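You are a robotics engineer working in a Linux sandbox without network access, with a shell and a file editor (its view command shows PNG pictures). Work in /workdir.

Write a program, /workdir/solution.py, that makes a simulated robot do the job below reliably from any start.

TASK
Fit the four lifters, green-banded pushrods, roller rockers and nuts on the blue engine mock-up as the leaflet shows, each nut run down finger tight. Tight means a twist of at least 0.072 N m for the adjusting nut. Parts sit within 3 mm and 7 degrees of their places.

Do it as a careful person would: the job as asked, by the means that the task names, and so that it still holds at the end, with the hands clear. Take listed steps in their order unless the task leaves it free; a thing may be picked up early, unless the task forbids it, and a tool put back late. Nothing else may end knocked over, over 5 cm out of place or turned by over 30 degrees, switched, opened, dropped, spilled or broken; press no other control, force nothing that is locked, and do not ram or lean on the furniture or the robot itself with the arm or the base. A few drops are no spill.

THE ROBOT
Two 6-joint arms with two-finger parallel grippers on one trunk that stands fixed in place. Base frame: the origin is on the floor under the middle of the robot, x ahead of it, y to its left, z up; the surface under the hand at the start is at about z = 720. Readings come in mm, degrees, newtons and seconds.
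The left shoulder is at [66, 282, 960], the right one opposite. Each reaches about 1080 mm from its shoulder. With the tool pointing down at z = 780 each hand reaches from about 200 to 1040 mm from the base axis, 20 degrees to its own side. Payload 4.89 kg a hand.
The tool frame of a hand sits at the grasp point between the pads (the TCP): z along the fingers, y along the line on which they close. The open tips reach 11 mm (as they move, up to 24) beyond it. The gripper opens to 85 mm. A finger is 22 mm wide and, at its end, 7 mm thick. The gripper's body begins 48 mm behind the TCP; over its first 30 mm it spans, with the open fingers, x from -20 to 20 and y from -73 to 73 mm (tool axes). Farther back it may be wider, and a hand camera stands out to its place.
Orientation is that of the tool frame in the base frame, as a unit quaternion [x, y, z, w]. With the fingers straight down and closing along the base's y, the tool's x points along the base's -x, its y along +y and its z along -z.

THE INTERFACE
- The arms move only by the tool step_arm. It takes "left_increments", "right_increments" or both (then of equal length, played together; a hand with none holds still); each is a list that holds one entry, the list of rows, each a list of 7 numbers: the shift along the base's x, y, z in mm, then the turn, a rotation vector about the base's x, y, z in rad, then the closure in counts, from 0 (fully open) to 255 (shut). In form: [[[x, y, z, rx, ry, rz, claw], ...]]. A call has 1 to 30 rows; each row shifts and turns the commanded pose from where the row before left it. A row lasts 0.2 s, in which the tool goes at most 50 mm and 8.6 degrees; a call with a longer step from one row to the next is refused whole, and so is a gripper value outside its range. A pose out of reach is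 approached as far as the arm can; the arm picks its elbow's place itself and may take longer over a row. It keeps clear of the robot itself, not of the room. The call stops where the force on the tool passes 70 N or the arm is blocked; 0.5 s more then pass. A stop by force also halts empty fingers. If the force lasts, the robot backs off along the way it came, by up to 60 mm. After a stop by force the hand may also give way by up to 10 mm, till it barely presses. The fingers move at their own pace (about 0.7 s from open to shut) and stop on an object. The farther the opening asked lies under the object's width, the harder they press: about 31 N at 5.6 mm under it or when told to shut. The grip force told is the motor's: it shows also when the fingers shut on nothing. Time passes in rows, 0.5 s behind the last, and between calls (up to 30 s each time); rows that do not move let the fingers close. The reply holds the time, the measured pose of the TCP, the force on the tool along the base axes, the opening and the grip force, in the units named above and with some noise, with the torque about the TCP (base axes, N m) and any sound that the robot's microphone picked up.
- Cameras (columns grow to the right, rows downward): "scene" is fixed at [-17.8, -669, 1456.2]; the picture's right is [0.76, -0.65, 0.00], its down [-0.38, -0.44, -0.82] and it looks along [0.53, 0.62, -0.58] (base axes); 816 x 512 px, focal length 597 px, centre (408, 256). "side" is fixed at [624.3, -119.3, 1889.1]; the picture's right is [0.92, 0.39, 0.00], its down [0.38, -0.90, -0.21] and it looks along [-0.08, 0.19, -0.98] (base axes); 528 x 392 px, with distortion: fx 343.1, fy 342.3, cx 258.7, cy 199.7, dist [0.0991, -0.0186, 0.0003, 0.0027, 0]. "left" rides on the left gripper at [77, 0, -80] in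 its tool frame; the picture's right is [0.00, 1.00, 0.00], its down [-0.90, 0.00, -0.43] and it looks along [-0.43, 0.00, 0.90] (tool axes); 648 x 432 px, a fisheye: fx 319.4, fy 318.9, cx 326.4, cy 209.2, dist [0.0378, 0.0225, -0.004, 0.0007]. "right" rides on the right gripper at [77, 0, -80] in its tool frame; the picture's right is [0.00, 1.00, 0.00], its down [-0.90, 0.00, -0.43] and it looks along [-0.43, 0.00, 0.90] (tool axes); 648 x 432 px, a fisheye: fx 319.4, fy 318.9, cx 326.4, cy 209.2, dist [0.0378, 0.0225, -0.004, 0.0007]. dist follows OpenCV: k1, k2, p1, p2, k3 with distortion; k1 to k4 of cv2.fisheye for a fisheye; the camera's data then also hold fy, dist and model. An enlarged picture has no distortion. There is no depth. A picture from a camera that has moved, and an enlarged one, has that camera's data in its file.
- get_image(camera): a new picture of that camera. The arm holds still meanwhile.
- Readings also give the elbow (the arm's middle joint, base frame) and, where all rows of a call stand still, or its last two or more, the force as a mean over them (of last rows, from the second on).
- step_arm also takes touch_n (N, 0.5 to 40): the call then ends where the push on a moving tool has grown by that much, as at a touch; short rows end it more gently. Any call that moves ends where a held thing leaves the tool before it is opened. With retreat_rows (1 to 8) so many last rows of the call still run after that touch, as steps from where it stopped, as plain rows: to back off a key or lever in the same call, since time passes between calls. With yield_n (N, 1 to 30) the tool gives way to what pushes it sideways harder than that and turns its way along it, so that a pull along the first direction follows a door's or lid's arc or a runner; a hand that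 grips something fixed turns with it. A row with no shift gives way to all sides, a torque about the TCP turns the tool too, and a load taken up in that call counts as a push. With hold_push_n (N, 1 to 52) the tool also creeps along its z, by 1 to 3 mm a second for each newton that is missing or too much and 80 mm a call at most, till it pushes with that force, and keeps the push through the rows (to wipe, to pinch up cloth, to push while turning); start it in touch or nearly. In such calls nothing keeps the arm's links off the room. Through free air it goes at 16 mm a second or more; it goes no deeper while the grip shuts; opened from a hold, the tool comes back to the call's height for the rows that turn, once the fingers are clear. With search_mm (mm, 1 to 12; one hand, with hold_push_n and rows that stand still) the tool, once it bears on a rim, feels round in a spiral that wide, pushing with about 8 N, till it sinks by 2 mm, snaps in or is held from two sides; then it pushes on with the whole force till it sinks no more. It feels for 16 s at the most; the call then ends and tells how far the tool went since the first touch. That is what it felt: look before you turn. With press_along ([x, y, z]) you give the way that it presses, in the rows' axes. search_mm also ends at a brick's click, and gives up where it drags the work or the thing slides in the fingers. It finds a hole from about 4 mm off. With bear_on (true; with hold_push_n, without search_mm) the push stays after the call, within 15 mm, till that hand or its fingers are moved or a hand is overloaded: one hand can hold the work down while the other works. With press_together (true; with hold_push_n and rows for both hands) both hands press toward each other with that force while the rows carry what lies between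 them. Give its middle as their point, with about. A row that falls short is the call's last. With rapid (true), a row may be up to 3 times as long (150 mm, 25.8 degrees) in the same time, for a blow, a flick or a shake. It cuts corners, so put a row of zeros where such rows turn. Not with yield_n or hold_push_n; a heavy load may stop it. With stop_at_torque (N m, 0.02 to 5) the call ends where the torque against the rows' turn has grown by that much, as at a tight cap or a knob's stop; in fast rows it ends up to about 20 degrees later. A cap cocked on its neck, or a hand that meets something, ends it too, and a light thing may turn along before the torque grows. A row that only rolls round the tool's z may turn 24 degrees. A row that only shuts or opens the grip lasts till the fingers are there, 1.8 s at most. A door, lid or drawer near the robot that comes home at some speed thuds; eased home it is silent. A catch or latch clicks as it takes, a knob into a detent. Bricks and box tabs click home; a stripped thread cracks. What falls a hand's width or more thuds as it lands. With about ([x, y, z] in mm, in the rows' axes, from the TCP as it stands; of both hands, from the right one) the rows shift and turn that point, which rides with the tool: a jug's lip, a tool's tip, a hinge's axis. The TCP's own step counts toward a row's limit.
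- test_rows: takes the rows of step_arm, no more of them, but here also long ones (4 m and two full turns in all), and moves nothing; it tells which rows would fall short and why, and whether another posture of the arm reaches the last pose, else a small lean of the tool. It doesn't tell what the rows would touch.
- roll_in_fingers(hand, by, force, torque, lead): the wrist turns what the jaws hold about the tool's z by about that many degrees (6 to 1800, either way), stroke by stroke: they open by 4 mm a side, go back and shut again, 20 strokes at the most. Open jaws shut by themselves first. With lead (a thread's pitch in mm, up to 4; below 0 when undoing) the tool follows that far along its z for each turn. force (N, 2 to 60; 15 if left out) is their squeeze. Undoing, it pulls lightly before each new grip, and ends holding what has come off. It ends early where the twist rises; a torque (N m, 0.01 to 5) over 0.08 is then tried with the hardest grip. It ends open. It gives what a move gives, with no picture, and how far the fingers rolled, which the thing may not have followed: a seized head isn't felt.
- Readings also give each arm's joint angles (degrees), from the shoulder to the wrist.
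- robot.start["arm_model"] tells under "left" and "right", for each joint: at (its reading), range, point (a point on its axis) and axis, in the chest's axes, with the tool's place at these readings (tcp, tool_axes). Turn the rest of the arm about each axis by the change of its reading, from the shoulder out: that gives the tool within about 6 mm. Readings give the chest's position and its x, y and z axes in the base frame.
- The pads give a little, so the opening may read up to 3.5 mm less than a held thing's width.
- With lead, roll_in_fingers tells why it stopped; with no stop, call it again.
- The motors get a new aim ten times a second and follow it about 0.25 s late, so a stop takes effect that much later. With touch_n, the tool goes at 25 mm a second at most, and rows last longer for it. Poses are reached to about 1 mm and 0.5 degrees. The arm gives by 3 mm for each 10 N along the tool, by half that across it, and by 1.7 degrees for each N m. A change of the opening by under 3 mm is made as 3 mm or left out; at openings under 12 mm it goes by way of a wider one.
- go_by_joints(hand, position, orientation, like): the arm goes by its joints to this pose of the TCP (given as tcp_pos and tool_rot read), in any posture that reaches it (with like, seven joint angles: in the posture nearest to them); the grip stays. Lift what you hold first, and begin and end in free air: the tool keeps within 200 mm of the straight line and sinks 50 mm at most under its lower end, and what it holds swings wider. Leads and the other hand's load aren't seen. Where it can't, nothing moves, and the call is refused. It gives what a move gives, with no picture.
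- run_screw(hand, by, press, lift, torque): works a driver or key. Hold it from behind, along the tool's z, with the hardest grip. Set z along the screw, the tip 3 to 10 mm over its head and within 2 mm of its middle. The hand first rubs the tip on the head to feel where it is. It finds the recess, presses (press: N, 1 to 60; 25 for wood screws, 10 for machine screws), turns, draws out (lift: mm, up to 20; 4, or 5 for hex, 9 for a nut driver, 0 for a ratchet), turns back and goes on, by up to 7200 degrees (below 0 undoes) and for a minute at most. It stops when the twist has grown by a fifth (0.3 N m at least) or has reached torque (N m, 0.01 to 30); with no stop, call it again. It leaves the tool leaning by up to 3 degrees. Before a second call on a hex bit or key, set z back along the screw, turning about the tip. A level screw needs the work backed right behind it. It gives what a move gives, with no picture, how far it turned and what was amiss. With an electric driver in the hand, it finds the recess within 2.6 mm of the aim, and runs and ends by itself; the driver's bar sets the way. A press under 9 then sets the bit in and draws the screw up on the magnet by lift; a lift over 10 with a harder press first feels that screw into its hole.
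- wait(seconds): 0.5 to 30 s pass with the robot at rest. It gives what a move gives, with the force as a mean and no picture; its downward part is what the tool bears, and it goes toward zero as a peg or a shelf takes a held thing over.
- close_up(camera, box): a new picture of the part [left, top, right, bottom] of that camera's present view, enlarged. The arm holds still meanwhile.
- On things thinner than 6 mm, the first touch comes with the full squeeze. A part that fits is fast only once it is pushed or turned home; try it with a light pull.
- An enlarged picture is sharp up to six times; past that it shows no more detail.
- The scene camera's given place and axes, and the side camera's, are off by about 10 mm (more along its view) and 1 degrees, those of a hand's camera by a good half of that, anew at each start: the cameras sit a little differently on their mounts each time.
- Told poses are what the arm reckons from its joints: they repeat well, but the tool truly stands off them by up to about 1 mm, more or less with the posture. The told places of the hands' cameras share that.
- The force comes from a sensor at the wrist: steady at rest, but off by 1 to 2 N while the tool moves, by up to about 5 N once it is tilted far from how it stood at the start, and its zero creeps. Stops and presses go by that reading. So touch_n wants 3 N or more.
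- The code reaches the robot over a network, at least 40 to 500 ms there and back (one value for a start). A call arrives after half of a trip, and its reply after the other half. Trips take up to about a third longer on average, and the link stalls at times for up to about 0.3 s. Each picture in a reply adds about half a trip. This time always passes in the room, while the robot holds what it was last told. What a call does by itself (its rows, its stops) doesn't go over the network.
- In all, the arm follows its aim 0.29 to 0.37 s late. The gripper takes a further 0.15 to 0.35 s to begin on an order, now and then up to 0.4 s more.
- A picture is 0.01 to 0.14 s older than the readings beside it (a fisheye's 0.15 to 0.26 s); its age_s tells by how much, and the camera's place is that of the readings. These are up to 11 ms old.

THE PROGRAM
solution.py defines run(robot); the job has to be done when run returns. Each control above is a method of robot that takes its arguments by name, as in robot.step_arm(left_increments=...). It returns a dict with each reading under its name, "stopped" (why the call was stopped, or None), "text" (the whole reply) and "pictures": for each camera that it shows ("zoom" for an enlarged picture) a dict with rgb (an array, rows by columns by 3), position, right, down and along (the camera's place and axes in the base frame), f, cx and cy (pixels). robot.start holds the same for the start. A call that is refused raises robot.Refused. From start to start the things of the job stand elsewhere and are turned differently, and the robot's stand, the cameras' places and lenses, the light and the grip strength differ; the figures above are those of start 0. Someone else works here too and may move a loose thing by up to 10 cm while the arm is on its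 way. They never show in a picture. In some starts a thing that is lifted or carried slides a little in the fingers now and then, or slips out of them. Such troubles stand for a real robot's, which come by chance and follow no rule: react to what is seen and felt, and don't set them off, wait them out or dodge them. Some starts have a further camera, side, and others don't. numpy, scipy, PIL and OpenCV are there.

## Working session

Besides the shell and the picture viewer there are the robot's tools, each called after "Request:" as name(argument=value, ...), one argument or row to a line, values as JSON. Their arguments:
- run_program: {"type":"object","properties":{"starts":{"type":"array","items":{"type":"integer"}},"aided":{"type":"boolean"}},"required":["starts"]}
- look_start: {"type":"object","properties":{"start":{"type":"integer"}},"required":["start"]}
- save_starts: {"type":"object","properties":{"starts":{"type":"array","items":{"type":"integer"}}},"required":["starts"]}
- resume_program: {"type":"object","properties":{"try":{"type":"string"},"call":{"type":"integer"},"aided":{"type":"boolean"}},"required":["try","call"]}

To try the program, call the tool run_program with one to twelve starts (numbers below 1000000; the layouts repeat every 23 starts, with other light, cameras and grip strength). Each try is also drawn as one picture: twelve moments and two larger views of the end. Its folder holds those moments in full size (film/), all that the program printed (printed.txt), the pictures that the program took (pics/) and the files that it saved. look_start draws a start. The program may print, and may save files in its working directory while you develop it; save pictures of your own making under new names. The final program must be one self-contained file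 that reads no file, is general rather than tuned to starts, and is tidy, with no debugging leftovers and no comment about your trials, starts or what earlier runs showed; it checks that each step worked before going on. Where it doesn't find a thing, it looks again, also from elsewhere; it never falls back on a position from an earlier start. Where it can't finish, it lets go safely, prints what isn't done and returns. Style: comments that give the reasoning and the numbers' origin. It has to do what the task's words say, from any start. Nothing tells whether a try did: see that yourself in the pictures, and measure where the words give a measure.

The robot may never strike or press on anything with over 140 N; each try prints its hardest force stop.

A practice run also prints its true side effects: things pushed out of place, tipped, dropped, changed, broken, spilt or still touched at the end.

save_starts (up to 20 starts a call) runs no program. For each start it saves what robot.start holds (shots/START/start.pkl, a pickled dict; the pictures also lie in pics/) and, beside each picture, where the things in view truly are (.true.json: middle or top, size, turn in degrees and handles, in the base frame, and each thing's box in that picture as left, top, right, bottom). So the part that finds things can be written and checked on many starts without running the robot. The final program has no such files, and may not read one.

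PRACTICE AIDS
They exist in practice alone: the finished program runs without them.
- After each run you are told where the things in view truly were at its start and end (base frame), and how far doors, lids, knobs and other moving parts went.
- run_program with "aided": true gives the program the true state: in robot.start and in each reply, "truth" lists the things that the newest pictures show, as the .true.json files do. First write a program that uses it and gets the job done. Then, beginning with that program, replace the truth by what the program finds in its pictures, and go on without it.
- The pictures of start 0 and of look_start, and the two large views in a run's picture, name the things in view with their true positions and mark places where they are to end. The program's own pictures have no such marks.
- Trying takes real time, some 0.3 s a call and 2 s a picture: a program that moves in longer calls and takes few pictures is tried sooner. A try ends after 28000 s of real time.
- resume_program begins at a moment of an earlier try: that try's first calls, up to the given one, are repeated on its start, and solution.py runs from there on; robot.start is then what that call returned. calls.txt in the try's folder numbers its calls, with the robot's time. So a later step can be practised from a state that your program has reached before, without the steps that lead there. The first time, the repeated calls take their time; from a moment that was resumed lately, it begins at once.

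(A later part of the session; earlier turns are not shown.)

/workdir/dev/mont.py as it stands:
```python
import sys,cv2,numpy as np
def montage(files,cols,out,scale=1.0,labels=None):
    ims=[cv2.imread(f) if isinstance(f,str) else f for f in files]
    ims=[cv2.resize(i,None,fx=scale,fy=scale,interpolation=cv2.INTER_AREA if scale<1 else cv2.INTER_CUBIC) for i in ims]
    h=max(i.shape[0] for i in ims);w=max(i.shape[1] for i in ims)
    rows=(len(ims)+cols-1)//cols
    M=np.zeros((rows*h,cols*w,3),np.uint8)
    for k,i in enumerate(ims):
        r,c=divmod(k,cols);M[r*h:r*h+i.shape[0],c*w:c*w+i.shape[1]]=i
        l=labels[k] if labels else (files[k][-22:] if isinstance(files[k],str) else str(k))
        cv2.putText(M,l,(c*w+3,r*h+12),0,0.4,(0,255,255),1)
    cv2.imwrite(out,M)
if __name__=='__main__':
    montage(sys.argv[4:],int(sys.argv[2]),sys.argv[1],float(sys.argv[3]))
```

```bash
cd /workdir && cat src/j_things.py src/i_engine.py; cat dev/hook.py dev/smoke.py dev/mk.sh dev/sum.py; cat tmp/u11.py tmp/u12.py
```

```text
# ------------------------------------------------------------------------------ the loose things

# What a search goes by: pictures, what hides things in them, and a patch in the engine's frame
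# with the heights at which something may lie there.
Search = namedtuple("Search", "views screens engine xs ys floors")
# A tool pose in a part's frame, the width there, a mark for its drawbacks, and if it can fit the part.
Grip = namedtuple("Grip", "tool width cost final slack", defaults=[3.5])


def scanned(search, edges, yaws, count):
    return scan(search.views, search.engine, search.xs, search.ys, edges, yaws, search.screens, count)


class Board:
    """A wooden board that stands loose beside the engine, somewhere within a span of y."""

    def __init__(self, name, ys, width, top, marks, fittings=()):
        self.name, self.ys, self.middle = name, ys, top * Z
        self.solids = [box((-130, 130), (-width / 2, width / 2), (0, top)), *fittings]
        edges = np.vstack([rectangle((-130, 130), (-width / 2, width / 2), top, 12), *marks])
        self.shape, self.figure = Shape(edges), edges[edges[:, 2] == top]

    def locate(self, views, engine, screens):
        frames = scan(views, engine, (-240, 300), self.ys, self.figure, np.arange(-45, 46, 1.5), screens, 6)
        return self.shape.fit(views, frames, screens, free=(1, 1, 0, 0, 0, 1))


ROD_HOLES = lattice([35, 100], [-48, 0, 48], [0])
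PEGS = ([(-95, y, 4, 19) for y in (-54, -18, 18, 54)]
        + [(x, y, radius, top) for x in (-5, 85) for y in (-35, 35) for radius, top in ((5, 32), (8, 20))])
STAND = Board("pushrod stand", (110, 470), 140, 30,
              [rim(12, 30, 12, at=at) for at in lattice([-100, -45], [-28, 28])])
PEG_BOARD = Board("peg board", (-470, -110), 150, 10,
                  [rim(radius, top, 8, at=(x, y)) for x, y, radius, top in PEGS],
                  [post(x, y, radius, (10, top)) for x, y, radius, top in PEGS])
PUMP_TRAY = Board("pump tray", (-640, -330), 150, 18,
                  [rim(8, 20, 8, at=(107, y)) for y in (-55, -18, 18, 55)],
                  [box((-107, -93), (-52, 52), (18, 47)), *[post(-35, y, 21, (18, 59)) for y in (-37, 37)],
                   box((30, 50), (-50, 50), (18, 32)), box((97, 116), (-64, 64), (18, 31))])


def round_grip(width, height, tilt, overlap, deepest):
    """A tool pose on a round part, tilted from its axis; a positive tilt has the camera on top.

    The pads, 22 mm wide, reach beyond the axis by the overlap, so that they bear on the part
    around the given height and still clear what it lies on.
    """
    sin, cos = np.sin(np.radians(tilt)) + 1e-9, np.cos(np.radians(tilt)) + 1e-9
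    inset = min(11, overlap / abs(2 * cos))
    depth = min(deepest, (overlap - inset * abs(cos)) / abs(sin))
    aside = (inset - 11) * np.sign(sin * cos)
    return shift(z=height) @ turn(Y, tilt) @ DOWN @ shift(aside, 0, depth - fingertip(width))


def lying(search, half, z, count):
    """Guesses for a round part on its side: either way round, level or propped up at one end."""
    outline = rectangle((-half[0], half[0]), (-half[1], half[1]), z, 4)
    for frame in scanned(search, outline, np.arange(0, 180, 6), count):
        yield [frame @ shift(z=z + lift) @ turn(Y, end + slope) for end in (90, -90)
               for slope, lift in ((0, 0), (15, 3), (-15, 3), (30, 6), (-30, 6))]


class Part:
    """A kind of part to be fitted; the defaults are those of the round ones.

    `seat` is its frame when fitted at y = 0 of the engine. `way` lists its frames there from where
    it is let go out to free air, and at `entry` mm above the second of these it can first touch.
    `rests` are the ways to set it down, and `turns` the turns that leave it unchanged.
    """

    middle = np.zeros(3)
    turns = [turn(Z, degrees) for degrees in range(0, 360, 15)]
    is_steady = True  # whether it may be lifted off at a slant
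    field = 150  # how wide a close picture of it is
    run = 0  # how far it is screwed down from its seat

    def fit(self, views, frames, screens):
        """The best frame; the other way round is tried too, as the two ends look much alike."""
        frame, _ = self.shape.fit(views, frames, screens)
        others = [frame @ turn(X, end) @ turn(Z, roll) @ shift(z=along)
                  for end in (0, 180) for roll in (0, 30) for along in (-1.5, 1.5)]
        return self.shape.fit(views, [frame, *others], screens, reach=2.5)

    def is_tinted(self, views, frame, screens):
        """Whether the colours allow it: steel is neither golden nor banded."""
        axis = carry(frame, lattice([0], [0], np.arange(-16, 17, 4)))
        return all(tint(colour, views, axis, screens).mean() < 0.4 for colour in (golden, green, red))


class Lifter(Part):
    """Its z axis points out of the cup."""

    name, solids = "lifter", [post(0, 0, 11, (-25, 25))]
    shape = Shape(rim(8.9, 25, 24), rim(10.8, 25, 24, Z, True), rim(10.8, -25, 16, -Z, True),
                  flanks(11, (2, 24), 6), flanks(11, (-24, -9), 4),
                  rim(10.9, -8.3, 14, 0 * Z, True), rim(10.9, 1.4, 10, 0 * Z, True))
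    seat = shift(BORE_X, 0, 71)
    way, entry = [shift(BORE_X, 0, z) for z in (75, 75, 95, 116)], 29
    rests = [shift(z=25), shift(z=11) @ turn(Y, 90)]
    # The head overhangs the bores, so the hand has to lean away from it by 30 degrees or more.
    grips = [Grip(round_grip(22, height, tilt, overlap, 5 if abs(tilt) < 50 else 8), 22,
                  abs(abs(tilt) - 40) / 40 + 8 / overlap, height > 0 and 30 <= abs(tilt) <= 90)
             for tilt in (0, 15, -15, 30, -30, 38, -38, *range(45, 316, 15)) for height in (17, 0, -15)
             for overlap in (20, 9, 6.5) for tilt in [(tilt + 180) % 360 - 180]]

    def guesses(self, search):
        for floor in search.floors:
            end = np.vstack([rim(radius, floor + 50, 16) for radius in (8.9, 10.8)])
            for frame in scanned(search, end, [0], 6):
                yield [frame @ shift(z=floor + 50) @ turn(axis, lean) @ shift(z=-25)
                       for axis, lean in ((X, 0), (X, 15), (X, -15), (Y, 15), (Y, -15))]
            yield from lying(search, (25, 11.3), floor + 11, 6)


class Rod(Part):
    """A pushrod, alike at both ends. Its foot's ball rests 1 mm under the rim of the lifter's cup."""

    is_steady, field = False, 230
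    seat, *way = [shift(BORE_X, 0, 95 + lift) @ turn(Y, lean) @ shift(z=80.5)
                  for lift, lean in ((0, 11), (0, 9.5), (0, 0), (22, 0))]
    entry, rests = 8, [shift(z=4) @ turn(Y, 90)]
    # A rod that lies flat is gripped with the whole edge of the pads, or it would swivel.
    grips = [Grip(round_grip(8, 74, tilt, 22, 10), 8, abs(tilt) / 15, True) for tilt in range(-45, 46, 15)]
    grips += [Grip(round_grip(8, height, side * tilt, 2.6, 10), 8, 5 + (90 - tilt) / 10 - height / 30, True)
              for height in (60, 25, 0) for side in (1, -1) for tilt in (90, 80, 70, 55)]

    def __init__(self, name, length, colour):
        self.name, self.half, self.colour = name, length / 2, colour
        self.turns = Part.turns + [way @ turn(X, 180) for way in Part.turns]
        self.solids = [post(0, 0, 4, (-self.half, self.half))]
        self.shape = Shape(flanks(4, (7 - self.half, self.half - 7), 22),
                           *[rim(4, end * 36, 8, 0 * Z, True) for end in (1, -1)],
                           *[dome(4, end * (self.half - 4)) for end in (1, -1)])

    def fit(self, views, frames, screens):
        frame, _ = self.shape.fit(views, frames, screens)
        return self.shape.fit(views, [frame @ shift(z=along) for along in range(-30, 31, 3)], screens, 2.5)

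    def is_tinted(self, views, frame, screens):
        band = carry(frame, lattice([0], [0], np.arange(-28, 29, 4)))
        return np.percentile(tint(self.colour, views, band, screens), 70) > 0.5

    def in_stand(self, hole):
        """Guesses for a rod in a hole of the stand: it stands 4 mm up, and leans by 2 degrees."""
        return [hole @ shift(z=18) @ pose(axes=spin(lean)) @ shift(z=self.half - 14) for lean in ring(0.03, 0, 6)]

    def guesses(self, search):
        """Wherever two pictures show a band: each puts it on a plane, and the planes cross in it."""
        bands = []
        for view in search.views:
            mask = self.colour(cv2.GaussianBlur(np.float32(view.rgb), (0, 0), 1.5))
            count, labels, stats, _ = cv2.connectedComponentsWithStats(np.uint8(mask))
            for label in np.flatnonzero(stats[1:, cv2.CC_STAT_AREA] > 150) + 1:
                sights = view.sights(np.argwhere(labels == label)[:, ::-1]) @ view.frame[:3, :3].T
                bands.append((view.eye, unit(sights.mean(0)), np.linalg.eigh(sights.T @ sights)[1][:, 0]))
        for (eye, sight, plane), (eye2, sight2, plane2) in itertools.combinations(bands, 2):
            if angle(sight, sight2) > 8 and norm(np.cross(plane, plane2)) > 0.12:
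                far, far2 = np.linalg.lstsq(np.column_stack([sight, -sight2]), eye2 - eye, rcond=None)[0]
                middle = eye + far * sight
                if far > 100 and norm(eye2 + far2 * sight2 - middle) < 12 and -15 < middle[2] - BENCH_Z < 300:
                    along = unit(np.cross(plane, plane2))
                    middle = np.linalg.solve([plane, plane2, along], [plane @ eye, plane2 @ eye2, along @ middle])
                    yield [aimed(middle, along, plane)]


class Rocker(Part):
    """Its frame lies in the pivot, with z along the stud's hole and x toward the roller."""

    name, middle, turns = "rocker", np.array([2.3, 0, 7.3]), [np.eye(4)]
    solids = [Solid(turn(X, 90), (15.7, 15.7, 12), True),
              Solid(shift(31, 0, 19.3) @ turn(X, 90), (7.2, 7.2, 9.3), True),
              box((10, 30), (-10, 10), (11, 29)), box((-34, -12), (-9, 9), (1, 9)),
              box((-26, 24), (-12, 12), (8, 23)).moved(turn(Y, -21))]
    shape = Shape(prism([(-34, 8.5, 6.7), (-33.8, 8.5, 2.8), (-20.6, 10.4, -2.5), (-14.4, 12.3, -7),
                         (-9.6, 12.4, -12.8), (-3, 12.4, -15.8), (3, 12.4, -15.8), (9.6, 12.4, -12.8),
                         (14.4, 12.4, -7), (15.9, 12.4, 0), (16.5, 11.6, 7.3), (21, 9.4, 11),
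                         (31, 9.4, 12), (36, 9.4, 14), (38.3, 9.4, 19.6), (35.4, 9.4, 25.6), (27, 9.4, 29),
                         (20.3, 9.6, 30.1), (14.3, 12, 29.6), (-8.7, 12.2, 21.7), (-28, 9.8, 12.4)]),
                  *[creases(ring(9, 12.8 * side, 10)[:, [0, 2, 1]], ring(1, 0, 10)[:, [1, 2, 0]] * (1, 1, -1),
                            side * Y, 0 * Y) for side in (1, -1)], channels=gilding)
    seat = shift(z=253.6)
    way, entry = [shift(z=z) for z in (253.6, 253.6, 280, 304)], 39
    # Set on its boss a little nose down, it rolls on until the roller bears too.
    rests = [shift(z=15.7 + abs(roll) / 5) @ turn(X, roll) @ turn(Y, 18) for roll in (0, 12, -12)]
    rests += [shift(z=13) @ turn(X, roll) for roll in (90, -90)]
    # It is fitted by the pivot's caps. One on its side is taken by its ends, or by back and boss.
    grips = [Grip(turn(Y, tilt) @ turn(Z, way) @ DOWN @ shift(z=depth - fingertip(26)), 26,
                  abs(tilt + 30) / 30 + (way == 0) + 3 / depth, abs(tilt) <= 105)
             for tilt in range(-180, 180, 15) for way in (180, 0) for depth in (6, 2)]
    grips += [Grip(shift(*at) @ turn(Y, slope) @ turn(X, tilt) @ turn(Z, way) @ DOWN @ shift(z=5 - fingertip(width)),
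                   width, 3, False)
              for at, slope, width in (((2, 0, 12.8), -12.7, 73.7), ((-1.4, 0, 3.5), 69, 39))
              for tilt in range(-180, 180, 10) for way in (90, -90)]
    ways = [turn(Z, yaw) @ way @ shift(-2.3, 0, -7.3) for yaw in range(0, 360, 20) for way in
            (turn(Y, 45), turn(Y, 20), turn(Y, -25), turn(X, 80), turn(X, -80), turn(Y, 200))]

    def fit(self, views, frames, screens):
        """Fits twice, the second time trying every way to lie around the middle first found."""
        frame, _ = self.shape.fit(views, frames, screens, reach=9)
        others = [pose(carry(frame, self.middle)) @ way for way in self.ways]
        return self.shape.fit(views, [shift(z=z) @ frame for z in (-8, -4, 0, 4, 8)] + others, screens, reach=5)

    def is_tinted(self, views, frame, screens):
        return tint(golden, views, carry(frame, lattice([-25, -10, 10, 25], [-7, 7], [12])), screens).mean() > 0.25

    def guesses(self, search):
        """Wherever all pictures show gold a little above a floor."""
        xs, ys = np.arange(*search.xs, 4), np.arange(*search.ys, 4)
        grid = carry(search.engine, lattice(xs, ys, np.add(search.floors, 18)))
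        gold = tint(golden, search.views, grid, search.screens).reshape(len(xs), len(ys), -1)
        gold = ndimage.gaussian_filter(gold ** 2, (3.3, 3.3, 0), mode="constant")
        peaks = (gold == ndimage.maximum_filter(gold, (7, 7, 3))) & (gold > 0.08)
        for place in grid[peaks.ravel()]:
            yield [pose(place) @ way for way in self.ways]


class Nut(Part):
    """Its z axis points out of the hexagon's end. It drops 9 mm over the stud, then turns 7 mm."""

    name, solids = "nut", [post(0, 0, 7.6, (-21, 7)), post(0, 0, 8.5, (7, 21))]
    shape = Shape(flanks(7.65, (-20, 6), 8), rim(7.4, -21, 14, -Z, True), rim(5.9, -21, 8, -Z),
                  rim(5, 20.8, 10, Z, True), hexagon(15.8, (7, 19)), rim(8, 6.9, 10, 0 * Z, True))
    seat, run = shift(z=286), 7
    way, entry = [shift(z=z) for z in (286, 286, 300, 316)], 13
    rests = [shift(z=8.5) @ turn(Y, 90)]
    grips = [Grip(round_grip(18, height, side * tilt, overlap, 6), 18,
                  abs(tilt - 50) / 40 + (side < 0) + 12 / overlap, height > 0 and tilt <= 90)
             for tilt in (0, 20, 35, 45, 55, 65, 78, 90, 110, 130, 150) for side in (1, -1)
             for height in (14, -8) for overlap in (20, 6.5, 5, 3.5)]

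    def guesses(self, search):
        for floor in search.floors:
            yield from lying(search, (20.5, 8.3), floor + 8, 8)
            end = np.vstack([rim(radius, floor + 41, 12) for radius in (5, 8.3)])
            for frame in scanned(search, end, [0], 2):
                yield [frame @ shift(z=floor + 21) @ turn(Z, yaw) for yaw in (0, 20, 40)]


LIFTER, ROCKER, NUT = Lifter(), Rocker(), Nut()
GREEN_ROD, RED_ROD = Rod("pushrod", 169, green), Rod("red-banded pushrod", 179, red)
STEPS = (LIFTER, GREEN_ROD, ROCKER, NUT)


# ---------------------------------------------------------------------------- finding the engine

def on_bench(x, y, yaw):
    return shift(x, y, BENCH_Z) @ turn(Z, yaw)


def find_blue_engine(views):
    """The engine's frame to about 20 mm and 10 degrees: where its block covers the most blue."""
    maps = []
    for view in views:
        r, g, b = np.moveaxis(cv2.blur(view.rgb, (3, 3))[::3, ::3].astype(np.float32), -1, 0)
        # A miss counts little, as an arm may be in the way.
        maps.append(np.where((b > 1.6 * r + 5) & (b > 1.25 * g), 1, -0.4).astype(np.float32))
    corners = np.array([solid.corners() for solid in (*BLUE_BLOCK, HEAD)])
< truncated lines 260-283 >
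ENGINE_SHAPE = Shape(
    GUIDE_EDGES, rectangle((-93, 122.5), (-145, 145), 8, 14),
    *[rim(7.7, 9, 12, at=(x, y)) for x in (-82, 112) for y in (-134, 134)],
    *[flanks(5.3, (240, 270), 4, (0, y)) for y in STATIONS],
    *[rim(radius, z, 12, at=(x, y)) for y in STATIONS for x, radius, z in
      ((VALVE_X, 4.1, 266.2), (VALVE_X, 14.5, 260.6), (0, 4, 275.8), (BORE_X, 11.5, 74.5))])
ENGINE_SCREENS = [solid.grown(-1) for solid in (HEAD, *BLUE_BLOCK)]
ENGINE_SCREENS += [post(VALVE_X, y, 13.5, (215, 256)) for y in STATIONS]


def engine_in(view, guess):
    """Where one picture shows the engine, with the camera's errors left in; or None."""
    frames = [frame for lift in range(-21, 22, 7) for frame in scan(
        [view], shift(z=lift) @ guess, (-90, 60), (-140, 140), GUIDE_EDGES, np.arange(-15, 16, 1.5), [], 2)]
    frame, _ = ENGINE_SHAPE.fit([view], frames)
    frame, score = ENGINE_SHAPE.fit([view], frame, placed(frame, ENGINE_SCREENS), reach=3)
    return frame if score > 0.45 else None  # false fits stay under 0.3


def calibrate(sightings):
    """The camera's true seat and the engine's frame that together explain all (view, frame) pairs."""
    marks = []
    for view, frame in sightings:
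        shown = ENGINE_SHAPE.compare(view, frame[None], placed(frame, ENGINE_SCREENS))[-1][0]
        marks.append((view, ENGINE_SHAPE.points[shown], view.project(carry(frame, ENGINE_SHAPE.points[shown]))))

    def unpack(x):
        return pose(x[:3], spin(np.radians(x[3:6]))), shift(z=x[6]) @ on_bench(*x[7:])

    def misses(x):
        mount, engine = unpack(x)
        seen = [view.project(carry(view.told @ inverse(view.told @ mount) @ engine, points)) - pixels
                for view, points, pixels in marks]
        # The usual errors of the seat and of the bench's height hold what the views leave open.
        return np.append(np.vstack(seen) / 12, x[:7] / (4, 4, 8, 0.5, 0.5, 0.5, 0.7))

    first = sightings[0][1]
    return unpack(least_squares(misses, [0] * 7 + [*first[:2, 3], heading(first)]).x)


import pickle as _pk,time as _tm,traceback as _tb
np.set_printoptions(precision=1,suppress=True,linewidth=200)
_G=dict(job=None,pics=0,truth=[],views=[],ev=[],fit=None)
def _v(x,n=1): return ','.join(f'{a:.{n}f}' for a in np.ravel(x))
def _six(F,n=1): return _v(np.r_[F[:3,3],np.degrees(Rotation.from_matrix(F[:3,:3]).as_rotvec())],n)
def _e(p): return _v(carry(inverse(_G['job'].scene.engine),p),0)
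def _log(*a):
    j=_G['job'];t=max(x.reply['clock'] for x in j.arms)
    open('log.txt','a').write(f"{t:.0f} p{_G['pics']} "+' '.join(map(str,a))+'\n')
def _snap(tag,**k):
    j=_G['job']
    _G['ev'].append(dict(tag=tag,pics=_G['pics'],E=j.scene.engine,things=[(t.kind.name,t.frame,t.score,t.station) for t in j.scene.things],arms=[(a.engine,a.mount,a.aim,a.gap) for a in j.arms],truth=_G['truth'],**k))
    _pk.dump(dict(ev=_G['ev'],views=_G['views']),open('ev.pkl','wb'))
def _tr(kind,F):
    c=[t for t in _G['truth'] if kind.name in t['name']];m=carry(F,kind.middle)
    if not c: return ''
    t=min(c,key=lambda t:norm(m-t['centre']));return f"[err {_v(m-t['centre'])} tilt {angle(F[:3,2],Z):.0f}/{t['tilt']:.0f}]"
def _wrap(cls,name,after=None,before=None):
    f=getattr(cls,name)
    def g(*a,**k):
        b=before and before(*a,**k)
        r=f(*a,**k)
        try: after and after(r,*a,**k)
        except Exception as e: _log('hookError',name,repr(e))
        return r
    setattr(cls,name,g)
def _pic(v,arm,*a):
    _G['pics']+=1;_G['views'].append(dict(v.__dict__,rgb=None,fingers=(arm.tool,arm.gap),cache={}))
_wrap(Arm,'picture',_pic)
_wrap(Shape,'fit',lambda r,*a,**k:_G.update(fit=r))
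_wrap(Job,'__init__',lambda r,j,*a:_G.update(job=j))
_wrap(Job,'find_engine',lambda r,j:_log('engine',*[_six(a.engine,2) for a in j.able_arms()]))
_wrap(Scene,'take_stock',lambda r,s,V,*a:(_snap('stock',n=len(V)),_log('stock',len(s.things),*[f'{t.kind.name[:3]}{t.score*100:.0f}'+(f'({_e(t.middle)})' if t.score<.5 else '') for t in s.things if t.station is None])))
_wrap(Scene,'measure',lambda r,s,t,V:_log('measure',t.kind.name,r,len(V),f'{t.score:.2f}',_e(t.middle),_tr(t.kind,t.frame)),lambda s,t,V:_snap('measure',i=s.things.index(t),n=len(V)))
def _ch(m,j,arm,t):
    _snap('choose',i=j.scene.things.index(t),arm=arm.side)
    _log('choose',arm.side,m and f"st {m.station} cost {m.cost:.1f} w {m.grip.width} gaps {m.take.gap} {m.put.gap} grip {_six(m.grip.tool,0)} lean {angle((m.take.frames[0]@m.grip.tool)[:3,2],-Z):.0f}>{angle((m.put.frames[0]@m.grip.tool)[:3,2],-Z):.0f}"+(' PINCH' if m.grip.slack>9 else ''),f"{_tm.process_time():.0f}cpu")
_wrap(Job,'choose',_ch)
_wrap(Job,'take',lambda h,j,m:_log('took gap',m.arm.gap,f"sc {_G['fit'][1]:.2f}",'trim',_v((_G['fit'][0]-m.thing.frame)[:3,3]),'dev',_v((h@m.grip.tool)[:3,3])))
_wrap(Job,'in_hand',lambda r,j,m,h,d:(_snap('in_hand',held=h,grip=tuple(m.grip),kind=m.thing.kind.name,fit=_G['fit']),_log('in_hand',f"{_G['fit'][1]:.2f}",'slid',_v((r-h)[:3,3]),f'{turned(r,h):.1f}',_tr(m.thing.kind,m.arm.tool@r))))
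_wrap(Scene,'check_seat',lambda r,s,t,V,E:(_snap('seat',i=s.things.index(t),n=len(V),fit=_G['fit']),_log('seat',t.kind.name,t.station,f"{_G['fit'][1]:.2f}",_six(inverse(E)@_G['fit'][0]),t.is_tight or '',_tr(t.kind,_G['fit'][0]))))
_KEYS={'clock','arm_model','stopped','text','pictures','truth','chest position','chest axes'}
def _fol(r,arm,poses,**k):
    x=[f'{k}:{str(v)[:90]}' for k,v in arm.reply.items() if k not in _KEYS and not k.startswith(('left_','right_'))]
    if x and poses: _log(' extra',*x)
    if r: _log(' stop',arm.side[0],k.get('touch_n',''),r[:42],'short',_v((arm.tool-poses[-1])[:3,3]),'at',_e(arm.tool[:3,3]),'F',_v(arm.reading('ft_force'),0))
_wrap(Arm,'follow',_fol)
_wrap(Arm,'roll',lambda r,arm,**k:_log(' roll',r,(arm.reply['stopped'] or '')[:50],f'z {arm.tool[2,3]:.1f}',*[f'{k}:{v}' for k,v in arm.reply.items() if 'sound' in k or 'hear' in k]))
_adv=Job.advance
def _advance(j,*a):
    try: return _adv(j,*a)
    except Trouble as t:
        _log('TROUBLE',t);_snap('trouble');_G['n']=_G.get('n',0)+1
        if _G['n']>=_MAX: raise KeyboardInterrupt
        raise
Job.advance=_advance
_run=run
class _R:
    def __init__(s,r): s._r=r
    def __getattr__(s,n): return getattr(s._r,n)
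    def close_up(s,**k):
        r=s._r.close_up(**k);_G['truth']=r.get('truth',[]);return r
def run(robot):
    global print
    _p=print;print=lambda *a:'again' in a[0] or _log('PRINT',*a)
    try: _run(_R(robot))
    except KeyboardInterrupt: pass
    except Exception: _log('CRASH',_tb.format_exc()[-900:]);_p('CRASH')
    s=_G['job'].scene;_snap('end');_p([s.lacking(k) for k in STEPS],_G.get('n',0))
"""Runs solution.py on a kinematic stand-in with perception stubbed: python dev/smoke.py layout faultrate seed"""
import sys,os,pickle,random,time
n,rate=int(sys.argv[1]),float(sys.argv[2]);random.seed(int(sys.argv[3]));src=open('/workdir/solution.py').read()
k=src.find('import pickle as _pk');exec(compile(src[:k] if k>0 else src,'/workdir/solution.py','exec'))
load=lambda f:pickle.load(open('/workdir/'+f,'rb'));os.makedirs(f'/tmp/smoke{n}',exist_ok=True);os.chdir(f'/tmp/smoke{n}');open('log.txt','w')
KINDS={k.name:k for k in(LIFTER,GREEN_ROD,RED_ROD,ROCKER,NUT,STAND,PEG_BOARD,PUMP_TRAY)};E0,T0=load(f'tmp/stock{n}.pkl');W=[0];bad=lambda:random.random()<rate
THINGS=[Thing(KINDS[k],f,s) for k,f,s in T0]
_seen=set();_adv0=Job.advance
def _adv1(j,K):
    if K not in _seen:
        _seen.add(K)
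        for t,y in zip(sorted([t for t in THINGS if t.kind is K],key=lambda t:-t.middle[0])[:int(os.environ.get('DONE',3))],STATIONS):
            t.station=y;t.frame=E0@shift(y=y,z=-K.run)@K.seat;t.is_tight=True
    return _adv0(j,K)
Job.advance=_adv1
def _meas(s,t,V):
    d=s.footing(t,Room(s.solids([t])))
    if abs(d)<6: t.frame=shift(z=-d)@t.frame
    return not bad()
class Fake:
    class Refused(Exception): pass
    def __init__(s):
        s.start=load(f'shots/{n}/start.pkl');s.st=dict(s.start);s.st['stopped']=None;s.z=load('runs/005_start0/r_sz00.pkl')
    def step_arm(s,**k):
        s.st=dict(s.st,stopped=None)
        for h in('left','right'):
            rows=k.get(h+'_increments',[None])[0]
            if rows is None: continue
            assert 1<=len(rows)<=30
            if 'touch_n' in k and bad(): rows=rows[:len(rows)//2];s.st['stopped']='the force on the tool changed'
            for r in rows:
                assert norm(r[:3])<=50 and np.degrees(norm(r[3:6]))<=8.6 and 0<=r[6]<=255,r
                s.st[h+'_tcp_pos']=np.add(s.st[h+'_tcp_pos'],r[:3]);R=Rotation.from_rotvec(r[3:6])*Rotation.from_quat(s.st[h+'_tool_rot']);s.st[h+'_tool_rot']=R.as_quat()
                s.st[h+'_joint angles']=np.insert(posture(h,pose(s.st[h+'_tcp_pos'],R.as_matrix()),-2),2,0);s.st['clock']+=.2
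                s.st[h+'_finger_gap']=85-r[6]/3 if r[6]<255 else W[0]
            if rows and r[6]==255 and bad() and random.random()<.3: W[0]=0
        s.st['clock']+=.8
        return s.st
    def roll_in_fingers(s,**k): return dict(s.st,**{'stopped':None if bad() else 'the twist rose','fingers rolled':20})
    def close_up(s,**k): return {'pictures':{'zoom':s.z}}
    def get_image(s,camera): return s.start
    def wait(s,seconds): return s.st
r=None
Shape.fit=lambda s,V,F,*a,**k:(np.array(F,float).reshape(-1,4,4)[0],.1 if bad() else .8)
engine_in=lambda v,g:E0;calibrate=lambda s:(np.eye(4),E0);find_blue_engine=lambda v:(E0,50000)
def ts(s,*a,**k): s.things=list(THINGS)
Scene.take_stock=ts;Scene.measure=_meas;Scene.moved_thing=lambda s,v:None
cs=Scene.check_seat
def check(s,t,V,E):
    tight=t.is_tight;cs(s,t,V,E);t.is_tight=tight
Scene.check_seat=check
_tk=Job.take
def tk(j,m):
    W[0]=m.grip.width;return _tk(j,m)
Job.take=tk
if k>0: exec(compile('\n'*src[:k].count('\n')+src[k:],'/workdir/solution.py','exec'))
t0=time.time();run(Fake());print('smoke done',round(time.time()-t0))
#!/bin/bash
cd /workdir; (cat src/*.py dev/hook.py; echo "_MAX=${1:-6}") > solution.py; python -c "exec(open('solution.py').read())" && python -m pyflakes solution.py 2>/dev/null | head
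import sys,glob,re
for d in sorted(glob.glob(f'/workdir/runs/{sys.argv[1]}_*'),key=lambda d:int(d.split('start')[1])):
    try: L=[l for l in open(d+'/log.txt').read().split('\n') if l.strip()]
    except: continue
    seats=[l for l in L if ' seat ' in l and 'None' not in l]
    print('##',d.split('start')[1],L[-1].split()[0]+'s',len(seats),'seats',sum('PINCH' in l for l in L),'pinch')
    for l in L:
        if re.search(r'TROUBLE|CRASH|PRINT|Error|choose \w+ None',l): print('  ',l[:110].replace('TROUBLE ',''))
exec(open('dev/dv.py').read())
A=load('tmp/truths.pkl')
def truthframe(t):
    K=KN[t['name']]
    if K is ROCKER:
        R=turn(Z,t['yaw']+180)@(turn(Y,t['tilt']) if abs(t['tilt']-85)>20 else turn(X,t['tilt']))
        return pose(t['centre'])@R@shift(*-K.middle)
    return pose(t['centre'])@turn(Z,t['yaw'])@turn(Y,t['tilt'])
def tjob(n):
    E,T=A[n];have=os.path.exists(f'tmp/stock{n}.pkl');E0,T0=load(f'tmp/stock{n if have else 0}.pkl')
    M=np.eye(4) if have else E@inverse(E0);E=M@E0;E[2,3]=720
    r=Run.__new__(Run);r.start=load('shots/0/start.pkl');j=Job(r);sc=j.scene=Scene(E);old=[Thing(KINDS[k],M@f,s) for k,f,s in T0]
    for a in j.arms:a.engine=E
    keep=[t for t in old if isinstance(t.kind,Board) or t.kind is RED_ROD]
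    for t in keep:
        if isinstance(t.kind,Board): t.frame[2,3]=720
    if not have:
        g=[t for t in T if 'green' in t['name']];P=np.array([t['centre'] for t in g]);F=turn(Z,g[0]['yaw']+90)
        F[:3,3]=P.mean(0)-carry(F,[(35,48,0),(35,-48,0),(100,48,0),(100,0,0)]).mean(0)-[2.5,0,0];F[2,3]=720
        keep=[t for t in keep if t.kind in(PEG_BOARD,PUMP_TRAY)]+[Thing(STAND,F)]+[Thing(RED_ROD,F@shift(x,y,93)) for x,y in((35,0),(100,-48))]
    for t in T:
        c=[h for h in old if have and h.kind is KN[t['name']] and norm(h.middle-t['centre'])<12]
        keep.append(Thing(c[0].kind,shift(*(t['centre']-c[0].middle))@c[0].frame) if c else Thing(KN[t['name']],truthframe(t)))
    sc.things=keep;return j
if __name__=='__main__':
  for n in map(int,sys.argv[1:]):
    j=tjob(n);sc=j.scene;o=''
    for K in STEPS:
        tries={}
        while sc.loose(K):
            a,t=j.easiest(sc.loose(K));p=carry(inverse(sc.engine),t.middle).round().astype(int).tolist()
            for k in range(5):
                m=j.choose(a,t) or j.choose(j.other(a),t)
                if not m or k==4: o+=f'X{p}'.replace(' ','');sc.things.remove(t);break
                if m.station is not None: o+='D' if m.cost<18 else 'd';t.station=m.station;sc.revise(t,0);break
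                o+=f'P{p}'.replace(' ','') if m.grip.slack>9 else 'R'
                if m.thing is not t: o+='!'
                m.thing.frame=m.put.frames[0];a,_=j.easiest([t])
            o+=' '
        o+='| '
    print(n,o,flush=True)
__name__='x';exec(open('tmp/u11.py').read())
def case(n,K,p):
    j=tjob(n);sc=j.scene;t=min(sc.loose(K),key=lambda t:norm(t.middle-carry(sc.engine,p)))
    for k in STEPS[:STEPS.index(K)+1]:
        for x,y in zip([x for x in sc.loose(k) if x is not t],STATIONS): x.station=y;sc.revise(x,k.run)
    return j,t
CASES={3:(ROCKER,(-73,-416,18)),5:(NUT,(161,-75,8)),7:(LIFTER,(41,154,31)),9:(LIFTER,(92,157,30)),13:(LIFTER,(85,158,25)),20:(NUT,(153,-55,8)),32:(ROCKER,(206,0,17))}
if sys.argv[1]=='o':
  for n in map(int,sys.argv[2:]):
    j,t=case(n%23,*CASES[n]);Ei=inverse(j.scene.engine)
    print(n,j.scene.engine[:2,3].round(),[(x.kind.name[:5],*carry(Ei,x.middle).round().astype(int).tolist()) for x in j.scene.things if norm(x.middle-t.middle)<130 and x.station is None],t.frame[:3,2])
    for arm in j.arms:
        P=j.grip_planner(arm,t);room=Room(P.solids+t.solids);gap={LIFTER:27,NUT:24,ROCKER:33}[t.kind];pl=Planner(arm.side,room,gap)
        lee=np.r_[[0]*4,[2]*19,[5]*6]
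        def tool(x): return pose(carry(t.frame,22*Z*(t.kind is LIFTER)+t.kind.middle))@turn(Z,x[0])@turn(X,x[1])@turn(Y,x[2])@DOWN@shift(x[3],x[4],x[5]-fingertip(25))
        def f(x):
            g=pl.gaps(tool(x),8);return 99 if g is None else -(g+lee).min()
        r=[differential_evolution(f,[(y0-45,y0+45),(-25,25),(-80,80),(-8,8),(-1,1),(2,12)],popsize=8,maxiter=50,polish=False,seed=1) for y0 in range(0,360,90)]
        print('  ',arm.side,*[f'{-b.fun:.1f} {b.x.round().astype(int).tolist()}' for b in sorted(r,key=lambda b:b.fun)[:3]])
CASES.update({23:(ROCKER,(188,-75,19)),24:(ROCKER,(187,27,19)),8:(NUT,(-115,-82,8)),11:(ROCKER,(214,-33,19)),12:(NUT,(137,-66,13)),18:(LIFTER,(-124,-3,11)),30:(ROCKER,(162,-13,19))})
if sys.argv[1]=='p':
  for n in map(int,sys.argv[2:]):
    j,t=case(n%23,*CASES[n])
    for arm in j.arms:
        DBG.clear();t0=time.time();P=j.grip_planner(arm,t);L=P.pinches();t1=time.time();DBG.sort(key=lambda d:d[0])
        print(n,t.kind.name,arm.side,f'{t1-t0:.0f}s',len(L),*[f'| c{c:.1f} s{s:.1f} g{g} {x.round().astype(int).tolist()} {"open" if P.is_open(*p) else "SHUT"}'.replace(', ',',') for (c,s,g,x),p in zip(DBG,L[:3])],f'{time.time()-t1:.0f}s',flush=True)
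```

```bash
cd /workdir && cat src/a_geometry.py | sed -n 1,174p; cat dev/dv.py | sed -n 1,118p | cut -c1-200
```

```text
"""Assemble the valve train of the blue engine mock-up.

The leaflet's order is kept: four lifters into the bores (cup up), four green-banded pushrods
into the lifters and guide forks, four rockers onto the studs (roller on the valve), and four
nuts (hex up), run down finger tight.

The hand cameras are calibrated on the bench and locate the engine. Each part is found in a
survey, measured from close by, and gripped in a way that a clearance model allows both where it
lies and where it goes. A part without such a grip is first set down better. Every step is
checked by feel or in a picture, and is done again where it failed.

Units are mm, degrees and newtons. A pose is a 4 x 4 matrix; sizes come from measuring the
things in calibrated pictures unless a comment says otherwise.
"""
import contextlib
import functools
import itertools
from collections import namedtuple

import cv2
import numpy as np
from scipy import ndimage
from scipy.optimize import least_squares
from scipy.spatial.transform import Rotation

X, Y, Z = np.eye(3)
BENCH_Z = 720.0


class Trouble(Exception):
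    """A step did not go as planned; the caller decides how to go on."""


# ---------------------------------------------------------------------------------- geometry

def norm(v):
    return np.sqrt(np.einsum("...i,...i", v, v))


def unit(v):
    v = np.asarray(v, float)
    return v / np.maximum(norm(v), 1e-12)[..., None]


def pose(position=(0, 0, 0), axes=np.eye(3)):
    result = np.eye(4)
    result[:3, :3], result[:3, 3] = axes, position
    return result


def shift(x=0.0, y=0.0, z=0.0):
    return pose((x, y, z))


def spin(rotation_vector):
    return cv2.Rodrigues(np.asarray(rotation_vector, float))[0]


def turn(axis, degrees):
    return pose(axes=spin(np.radians(degrees) * axis))


def inverse(frame):
    return pose(-frame[:3, 3] @ frame[:3, :3], frame[:3, :3].T)


def carry(frame, points):
    """Points given in a frame, expressed in the frame's parent."""
    return np.asarray(points, float) @ frame[:3, :3].T + frame[:3, 3]


def angle(a, b):
    return np.degrees(np.arccos(np.clip(unit(a) @ unit(b), -1, 1)))


def turned(a, b):
    """The angle between the orientations of two poses."""
    return np.degrees(np.arccos(np.clip((np.sum(a[:3, :3] * b[:3, :3]) - 1) / 2, -1, 1)))


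def swing(a, b):
    """The rotation vector that turns one pose's axes into another's."""
    return Rotation.from_matrix(b[:3, :3] @ a[:3, :3].T).as_rotvec()


def heading(frame):
    return np.degrees(np.arctan2(frame[1, 0], frame[0, 0]))


def aimed(position, z_axis, x_hint):
    """A pose with the given z axis, and its x axis as near to the hint as that allows."""
    z = unit(z_axis)
    y = unit(np.cross(z, x_hint))
    return pose(position, np.column_stack([np.cross(y, z), y, z]))


def ring(radius, z=0.0, count=24):
    a = np.arange(count) * 2 * np.pi / count
    return np.column_stack([radius * np.cos(a), radius * np.sin(a), np.full(count, float(z))])


def lattice(*axes):
    return np.stack(np.meshgrid(*axes, indexing="ij"), -1).reshape(-1, len(axes)).astype(float)


class Solid:
    """A box, or a cylinder along its z axis, that blocks the way and the view."""

    def __init__(self, frame, half, is_round=False):
        self.frame, self.half, self.is_round = frame, np.asarray(half, float), is_round

    def moved(self, frame):
        return Solid(frame @ self.frame, self.half, self.is_round)

    def grown(self, by):
        return Solid(self.frame, np.maximum(self.half + by, 0.1), self.is_round)

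    def local(self, points):
        return (points - self.frame[:3, 3]) @ self.frame[:3, :3]

    def surface(self, spacing):
        """Points all over the surface, about that far apart."""
        steps = [np.linspace(-1, 1, int(np.ceil(2 * half / spacing)) + 1) for half in self.half]
        points = lattice(*steps)
        points = points[np.abs(points).max(1) == 1]
        if self.is_round:
            points[:, :2] = unit(points[:, :2]) * np.abs(points[:, :2]).max(1, keepdims=True)
        return carry(self.frame, points * self.half)

    def hides(self, eye, points):
        """Whether the lines of sight from the eye to the points cross the solid."""
        start, half = self.local(eye)[:, None], self.half[:, None]
        step = self.frame[:3, :3].T @ (points - eye).T + 1e-9
        a, b = (-half - start) / step, (half - start) / step
        enter, leave = np.minimum(a, b).max(0), np.maximum(a, b).min(0)
        if self.is_round:
            square = step[0] ** 2 + step[1] ** 2
            middle = -(step[0] * start[0] + step[1] * start[1]) / square
            reach = middle ** 2 - (start[0] ** 2 + start[1] ** 2 - half[0] ** 2) / square
            reach = np.sign(reach) * np.sqrt(np.abs(reach))
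            enter, leave = np.maximum(enter, middle - reach), np.minimum(leave, middle + reach)
        return (enter < leave) & (enter < 1) & (leave > 0)

    def corners(self):
        x, y, z = self.half
        if self.is_round:
            return carry(self.frame, np.vstack([ring(x, -z, 16), ring(x, z, 16)]))
        return carry(self.frame, lattice([-x, x], [-y, y], [-z, z]))


def box(xs, ys, zs):
    spans = np.array([xs, ys, zs], float)
    return Solid(pose(spans.mean(1)), np.ptp(spans, axis=1) / 2)


def post(x, y, radius, zs):
    return Solid(shift(x, y, np.mean(zs)), (radius, radius, np.ptp(zs) / 2), True)


def placed(frame, solids):
    return [solid.moved(frame) for solid in solids]


def hidden(eye, points, solids):
    """Which points the solids hide from an eye. Only sights that pass near a solid are traced."""
    result = np.zeros(len(points), bool)
    if len(points) and len(solids):
        places = np.array([solid.frame[:3, 3] for solid in solids]) - eye
        tangents = norm(places) ** 2 - norm(np.array([solid.half for solid in solids])) ** 2
        near = (places @ unit(points - eye).T) ** 2 > tangents[:, None]
        for i in np.flatnonzero(near.any(1)):
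            traced = np.flatnonzero(near[i] & ~result)
            result[traced] = solids[i].hides(eye, points[traced])
    return result
import glob,pickle,sys,time,os,json
sys.path.insert(0,'/workdir/dev')
for _f in sorted(glob.glob('/workdir/src/*.py')): exec(compile(open(_f).read(),_f,'exec'))
from mont import montage
np.set_printoptions(precision=2,suppress=True,linewidth=170)
def load(f): return pickle.load(open(f,'rb'))
M0=pose((-6.21,0.52,11.98),spin(np.radians([-0.03,-0.98,0.1])))
def canvas(v,k=1,g=.7):
    return cv2.resize((255*(v.rgb[:,:,::-1]/255.)**g).astype(np.uint8),None,fx=k,fy=k,interpolation=cv2.INTER_CUBIC)
def line(im,v,a,b,col,k=1):
    P=np.linspace(a,b,30);P=P[(P-v.eye)@v.frame[:3,2]>30]
    if len(P)>1: cv2.polylines(im,[np.int32(np.clip((v.project(P)+.5)*k-.5,-9000,9000)*16)],False,col,1,cv2.LINE_AA,4)
def draw(im,v,solids,k=1,col=(0,255,0)):
    for s in solids:
        c=s.corners()
        E=[(i,(i+1)%16) for i in range(16)]+[(16+i,16+(i+1)%16) for i in range(16)]+[(i,i+16) for i in range(0,16,4)] if s.is_round else [(i,i^b) for i in range(8) for b in(1,2,4) if i<i^b]
        for i,j in E: line(im,v,c[i],c[j],col,k)
    return im
def ray(v,u,w):
    if v.model=='fisheye':
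        K=np.array([[v.focal[0],0,v.centre[0]],[0,v.focal[1],v.centre[1]],[0,0,1]])
        d=unit(np.r_[cv2.fisheye.undistortPoints(np.array([[[u,w]]],float),K,np.array(v.dist))[0,0],1])
    else: d=v.sights([u,w])
    return v.eye,v.frame[:3,:3]@d
def tri(rays):
    A=sum(np.eye(3)-np.outer(d,d) for o,d in rays); b=sum((np.eye(3)-np.outer(d,d))@o for o,d in rays)
    P=np.linalg.solve(A,b); return P,np.array([np.linalg.norm(np.cross(P-o,d)) for o,d in rays])
def plane(v,F,axes,ra,rb,c,res=.5,step=20,g=.7):
    a=np.arange(ra[0],ra[1],res);b=np.arange(rb[0],rb[1],res)
    P=np.zeros((len(b),len(a),3));P[...,axes[0]]=a[None];P[...,axes[1]]=b[:,None];P[...,3-sum(axes)]=c
    im=cv2.remap(canvas(v,1,g),v.project(carry(F,P)).astype(np.float32),None,cv2.INTER_CUBIC)
    if step:
        o=im.copy()
        for t in np.arange(np.ceil(ra[0]/step)*step,ra[1],step): u=int(round((t-ra[0])/res));cv2.line(o,(u,0),(u,9999),(0,255,0));cv2.putText(im,'%g'%t,(u-8,24),0,.35,(0,255,255));cv2.putText(o,'%g'%t
        for t in np.arange(np.ceil(rb[0]/step)*step,rb[1],step): u=int(round((t-rb[0])/res));cv2.line(o,(0,u),(9999,u),(0,255,0));cv2.putText(im,'%g'%t,(0,u),0,.35,(0,255,255));cv2.putText(o,'%g'%t,(0
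        im=cv2.addWeighted(im,.75,o,.25,0)
    return im
def mkview(d):
    v=View.__new__(View);v.__dict__.update(d);v.fingers=[Solid(**f) for f in d['fingers']];v.cache={};return v
def data(n):
    f=sorted(glob.glob(f'runs/*_start{n}/data.pkl'))[0];D=load(f)
    D['views']=[(t,s,mkview(v),p) for t,s,v,p in D['views']]
    if os.path.exists(f'tmp/cal{n}.pkl'): D.update(load(f'tmp/cal{n}.pkl'))
    for t,s,v,p in D['views']: v.frame=v.told@D['mounts'][s]
    return D
def sel(D,tags=('survey','engine'),side=None): return [v for t,s,v,p in D['views'] if t in tags and side in(None,s)]
DBG=[];NS=[1,2,3,4,5,6,7,8,9,10,12,13,15,17,18,20]
def overlay(im,v,shape,F,k=1,blockers=()):
    off,ac,d,m,sh=shape.compare(v,F[None],blockers)
    for p,dd in zip(v.project(F[:3,3]+off[0][sh[0]]),d[0][sh[0]]):
        cv2.circle(im,tuple(np.int32(((p+.5)*k-.5)*16)),16,(0,255,0) if dd<.6 else (0,0,255),-1,cv2.LINE_AA,4)
    return im
def six(F): return np.r_[F[:3,3],np.degrees(Rotation.from_matrix(F[:3,:3]).as_rotvec())]
def bundle(make,p,groups,tols=(1.2,.8,.6,.5,.4,.4),stiff=.3):
    """groups: [views, frame, blockers-fn]; refines parameters p (dict) and the frames."""
    keys=list(p)
    for tol in tols:
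        S=make(p);dS=[make(p|{k:p[k]+.01}) for k in keys]
        dP=np.stack([(s.points-S.points)/.01 for s in dS],-1);dR=np.concatenate([(s.radii-S.radii)/.01 for s in dS],-1)
        A=np.eye(len(keys))*stiff*len(groups);b=np.zeros(len(keys));back=[];sc=[]
        for g in groups:
            V,F,B=g;L=[];J=[];W=[];M=[]
            for v in V:
                off,ac,d,m,sh=[a[0] for a in S.compare(v,F[None],B(F))]
                L.append(np.c_[ac,np.cross(off,ac)][sh]);J.append((np.einsum('ni,nik->nk',ac@F[:3,:3],dP)+dR)[sh]);W.append(np.exp(-(d[sh]/tol)**2/2));M.append(m[sh])
            L,J,W,M=map(np.concatenate,(L,J,W,M));sc.append(W.mean())
            H=np.linalg.inv(L.T@(L*W[:,None])+np.eye(6)*1e-2);C=L.T@(J*W[:,None]);r=L.T@(W*M)
            A+=J.T@(J*W[:,None])-C.T@H@C;b+=J.T@(W*M)-C.T@H@r;back.append((H,C,r))
        x=np.linalg.solve(A,b);p={k:p[k]+dx for k,dx in zip(keys,x)}
        for g,(H,C,r) in zip(groups,back):
            s=H@(r-C@x);g[1]=pose(g[1][:3,3]+s[:3],spin(s[3:])@g[1][:3,:3])
        print(tol,np.mean(sc).round(3),end=' ')
    print({k:round(float(v),2) for k,v in p.items()});return p

View.scale=lambda self,p:self.focal[0]/max((p-self.eye)@self.frame[:3,2],1.)
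def sdata(n):
    fs=sorted(glob.glob(f'runs/*_start{n}/survey.pkl'))
    if not fs:
        D=data(n);D['E']=D['T'];return D
    D=load(fs[-1]);D['views']=[(t,s,mkview(v),p) for t,s,v,p in D['views']];return D
KN={'solid lifter':LIFTER,'green-banded pushrod':GREEN_ROD,'roller rocker':ROCKER,'adjusting nut':NUT}
def report(sc,truth):
    o=[];used=set()
    for name,K in KN.items():
        s=K.name[:3]+':'
        for t in truth:
            if t['name']==name:
                c=[th for th in sc.things if th.kind is K and norm(th.middle-t['centre'])<15]
                if c:
                    used.add(id(c[0]));tl=angle(c[0].frame[:3,2],Z);dt=abs(tl-t['tilt'])
                    if K is GREEN_ROD: dt=min(dt,abs(180-tl-t['tilt']))
                    s+=f" {c[0].score*100:.0f}/{norm(c[0].middle-t['centre']):.0f}"+(f"!{dt:.0f}" if dt>12 else '')
                else: s+=f" MISS{carry(inverse(sc.engine),t['centre']).round().astype(int).tolist()}t{t['tilt']:.0f}".replace(', ',',')
        o.append(s)
    for th in sc.things:
        if id(th) not in used:
            if isinstance(th.kind,Board) or th.kind is RED_ROD: o.append(f"{th.kind.name[:2]}{th.score*100:.0f}")
            else: o.append(f"FALSE-{th.kind.name[:3]}{th.score*100:.0f}{carry(inverse(sc.engine),th.middle).round().astype(int).tolist()}".replace(', ',','))
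    return ' '.join(o)
KINDS={k.name:k for k in(LIFTER,GREEN_ROD,RED_ROD,ROCKER,NUT,STAND,PEG_BOARD,PUMP_TRAY)}
class Run:
    def __init__(s,name):
        s.dir=glob.glob(f'runs/{name}')[0];D=load(s.dir+'/ev.pkl');s.ev,s.vs=D['ev'],D['views']
        s.files=sorted(glob.glob(s.dir+'/pics/*zoom.png'),key=lambda f:int(os.path.basename(f).split('_')[0]))
    def view(s,i):
        v=View.__new__(View);v.__dict__.update(s.vs[i]);t,g=v.fingers;v.fingers=placed(t,hand_solids(g)[:10]);v.cache={};v.tool=t
        v.rgb=np.ascontiguousarray(cv2.imread(s.dir+f'/v{i}.jpg' if os.path.exists(s.dir+f'/v{i}.jpg') else s.files[i])[:,:,::-1]);return v
    def at(s,tag,p): return [e for e in s.ev if e['tag']==tag and e['pics']==p][0]
    def views(s,e): return [s.view(i) for i in range(e['pics']-e.get('n',1),e['pics'])]
    def job(s,e):
        r=Run.__new__(Run);r.start=load('shots/0/start.pkl');j=Job(r);j.scene=Scene(e['E'])
        for k,f,sc,st in e['things']: t=Thing(KINDS[k],f,sc);t.station=st;j.scene.things.append(t)
        for a,(E,M,aim,gap) in zip(j.arms,e['arms']):
            a.engine,a.mount,a.aim=E,M,aim;q=posture(a.side,aim)
            a.reply=dict(a.reply,**{a.side+'_tcp_pos':aim[:3,3],a.side+'_tool_rot':Rotation.from_matrix(aim[:3,:3]).as_quat(),a.side+'_finger_gap':gap,a.side+'_joint angles':np.insert(q if q is not No
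        return j
def crop(im,v,P,half,k=2,size=400):
    u,w=np.int32(v.project(P)*k);r=int(v.scale(P)*k*half);im=cv2.copyMakeBorder(im,900,900,900,900,0);return cv2.resize(im[900+w-r:900+w+r,900+u-r:900+u+r],(size,size),interpolation=cv2.INTER_AREA)
```

```bash
cd /workdir && export OMP_NUM_THREADS=1; timeout 500 python -W ignore tmp/u12.py p 7 13 9; ls runs/021_start7/ runs/021_start7/film | head -40
```

```text
7 lifter left 6s 1 | c10.7 s1.7 g28 [127,4,63,6,0,3] SHUT 0s
7 lifter right 6s 0 0s
13 lifter left 4s 3 | c10.7 s1.5 g28 [335,3,-56,-5,0,4] SHUT | c14.1 s1.3 g32 [20,-18,2,-2,0,3] SHUT | c18.5 s1.5 g28 [340,-14,-12,7,0,3] SHUT 1s
13 lifter right 5s 4 | c4.9 s2.3 g32 [225,-18,-19,1,0,2] open | c6.2 s2.3 g28 [156,-3,64,4,0,8] SHUT | c9.7 s1.8 g32 [152,-6,55,3,0,5] SHUT 1s
9 lifter left 6s 7 | c1.6 s4.1 g32 [148,17,-7,0,-1,5] open | c2.5 s3.8 g32 [317,-15,1,-2,0,3] open | c3.7 s3.1 g32 [216,18,-27,4,1,2] open 17s
9 lifter right 4s 0 0s
runs/021_start7/:
calls.txt
ev.pkl
film
film.png
log.txt
pics
printed.txt
solution.py

runs/021_start7/film:
00_0s.png
01_65s.png
02_120s.png
03_239s.png
04_411s.png
05_694s.png
06_1212s.png
07_1525s.png
08_1916s.png
09_2424s.png
10_3032s.png
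11_3725s.png
```

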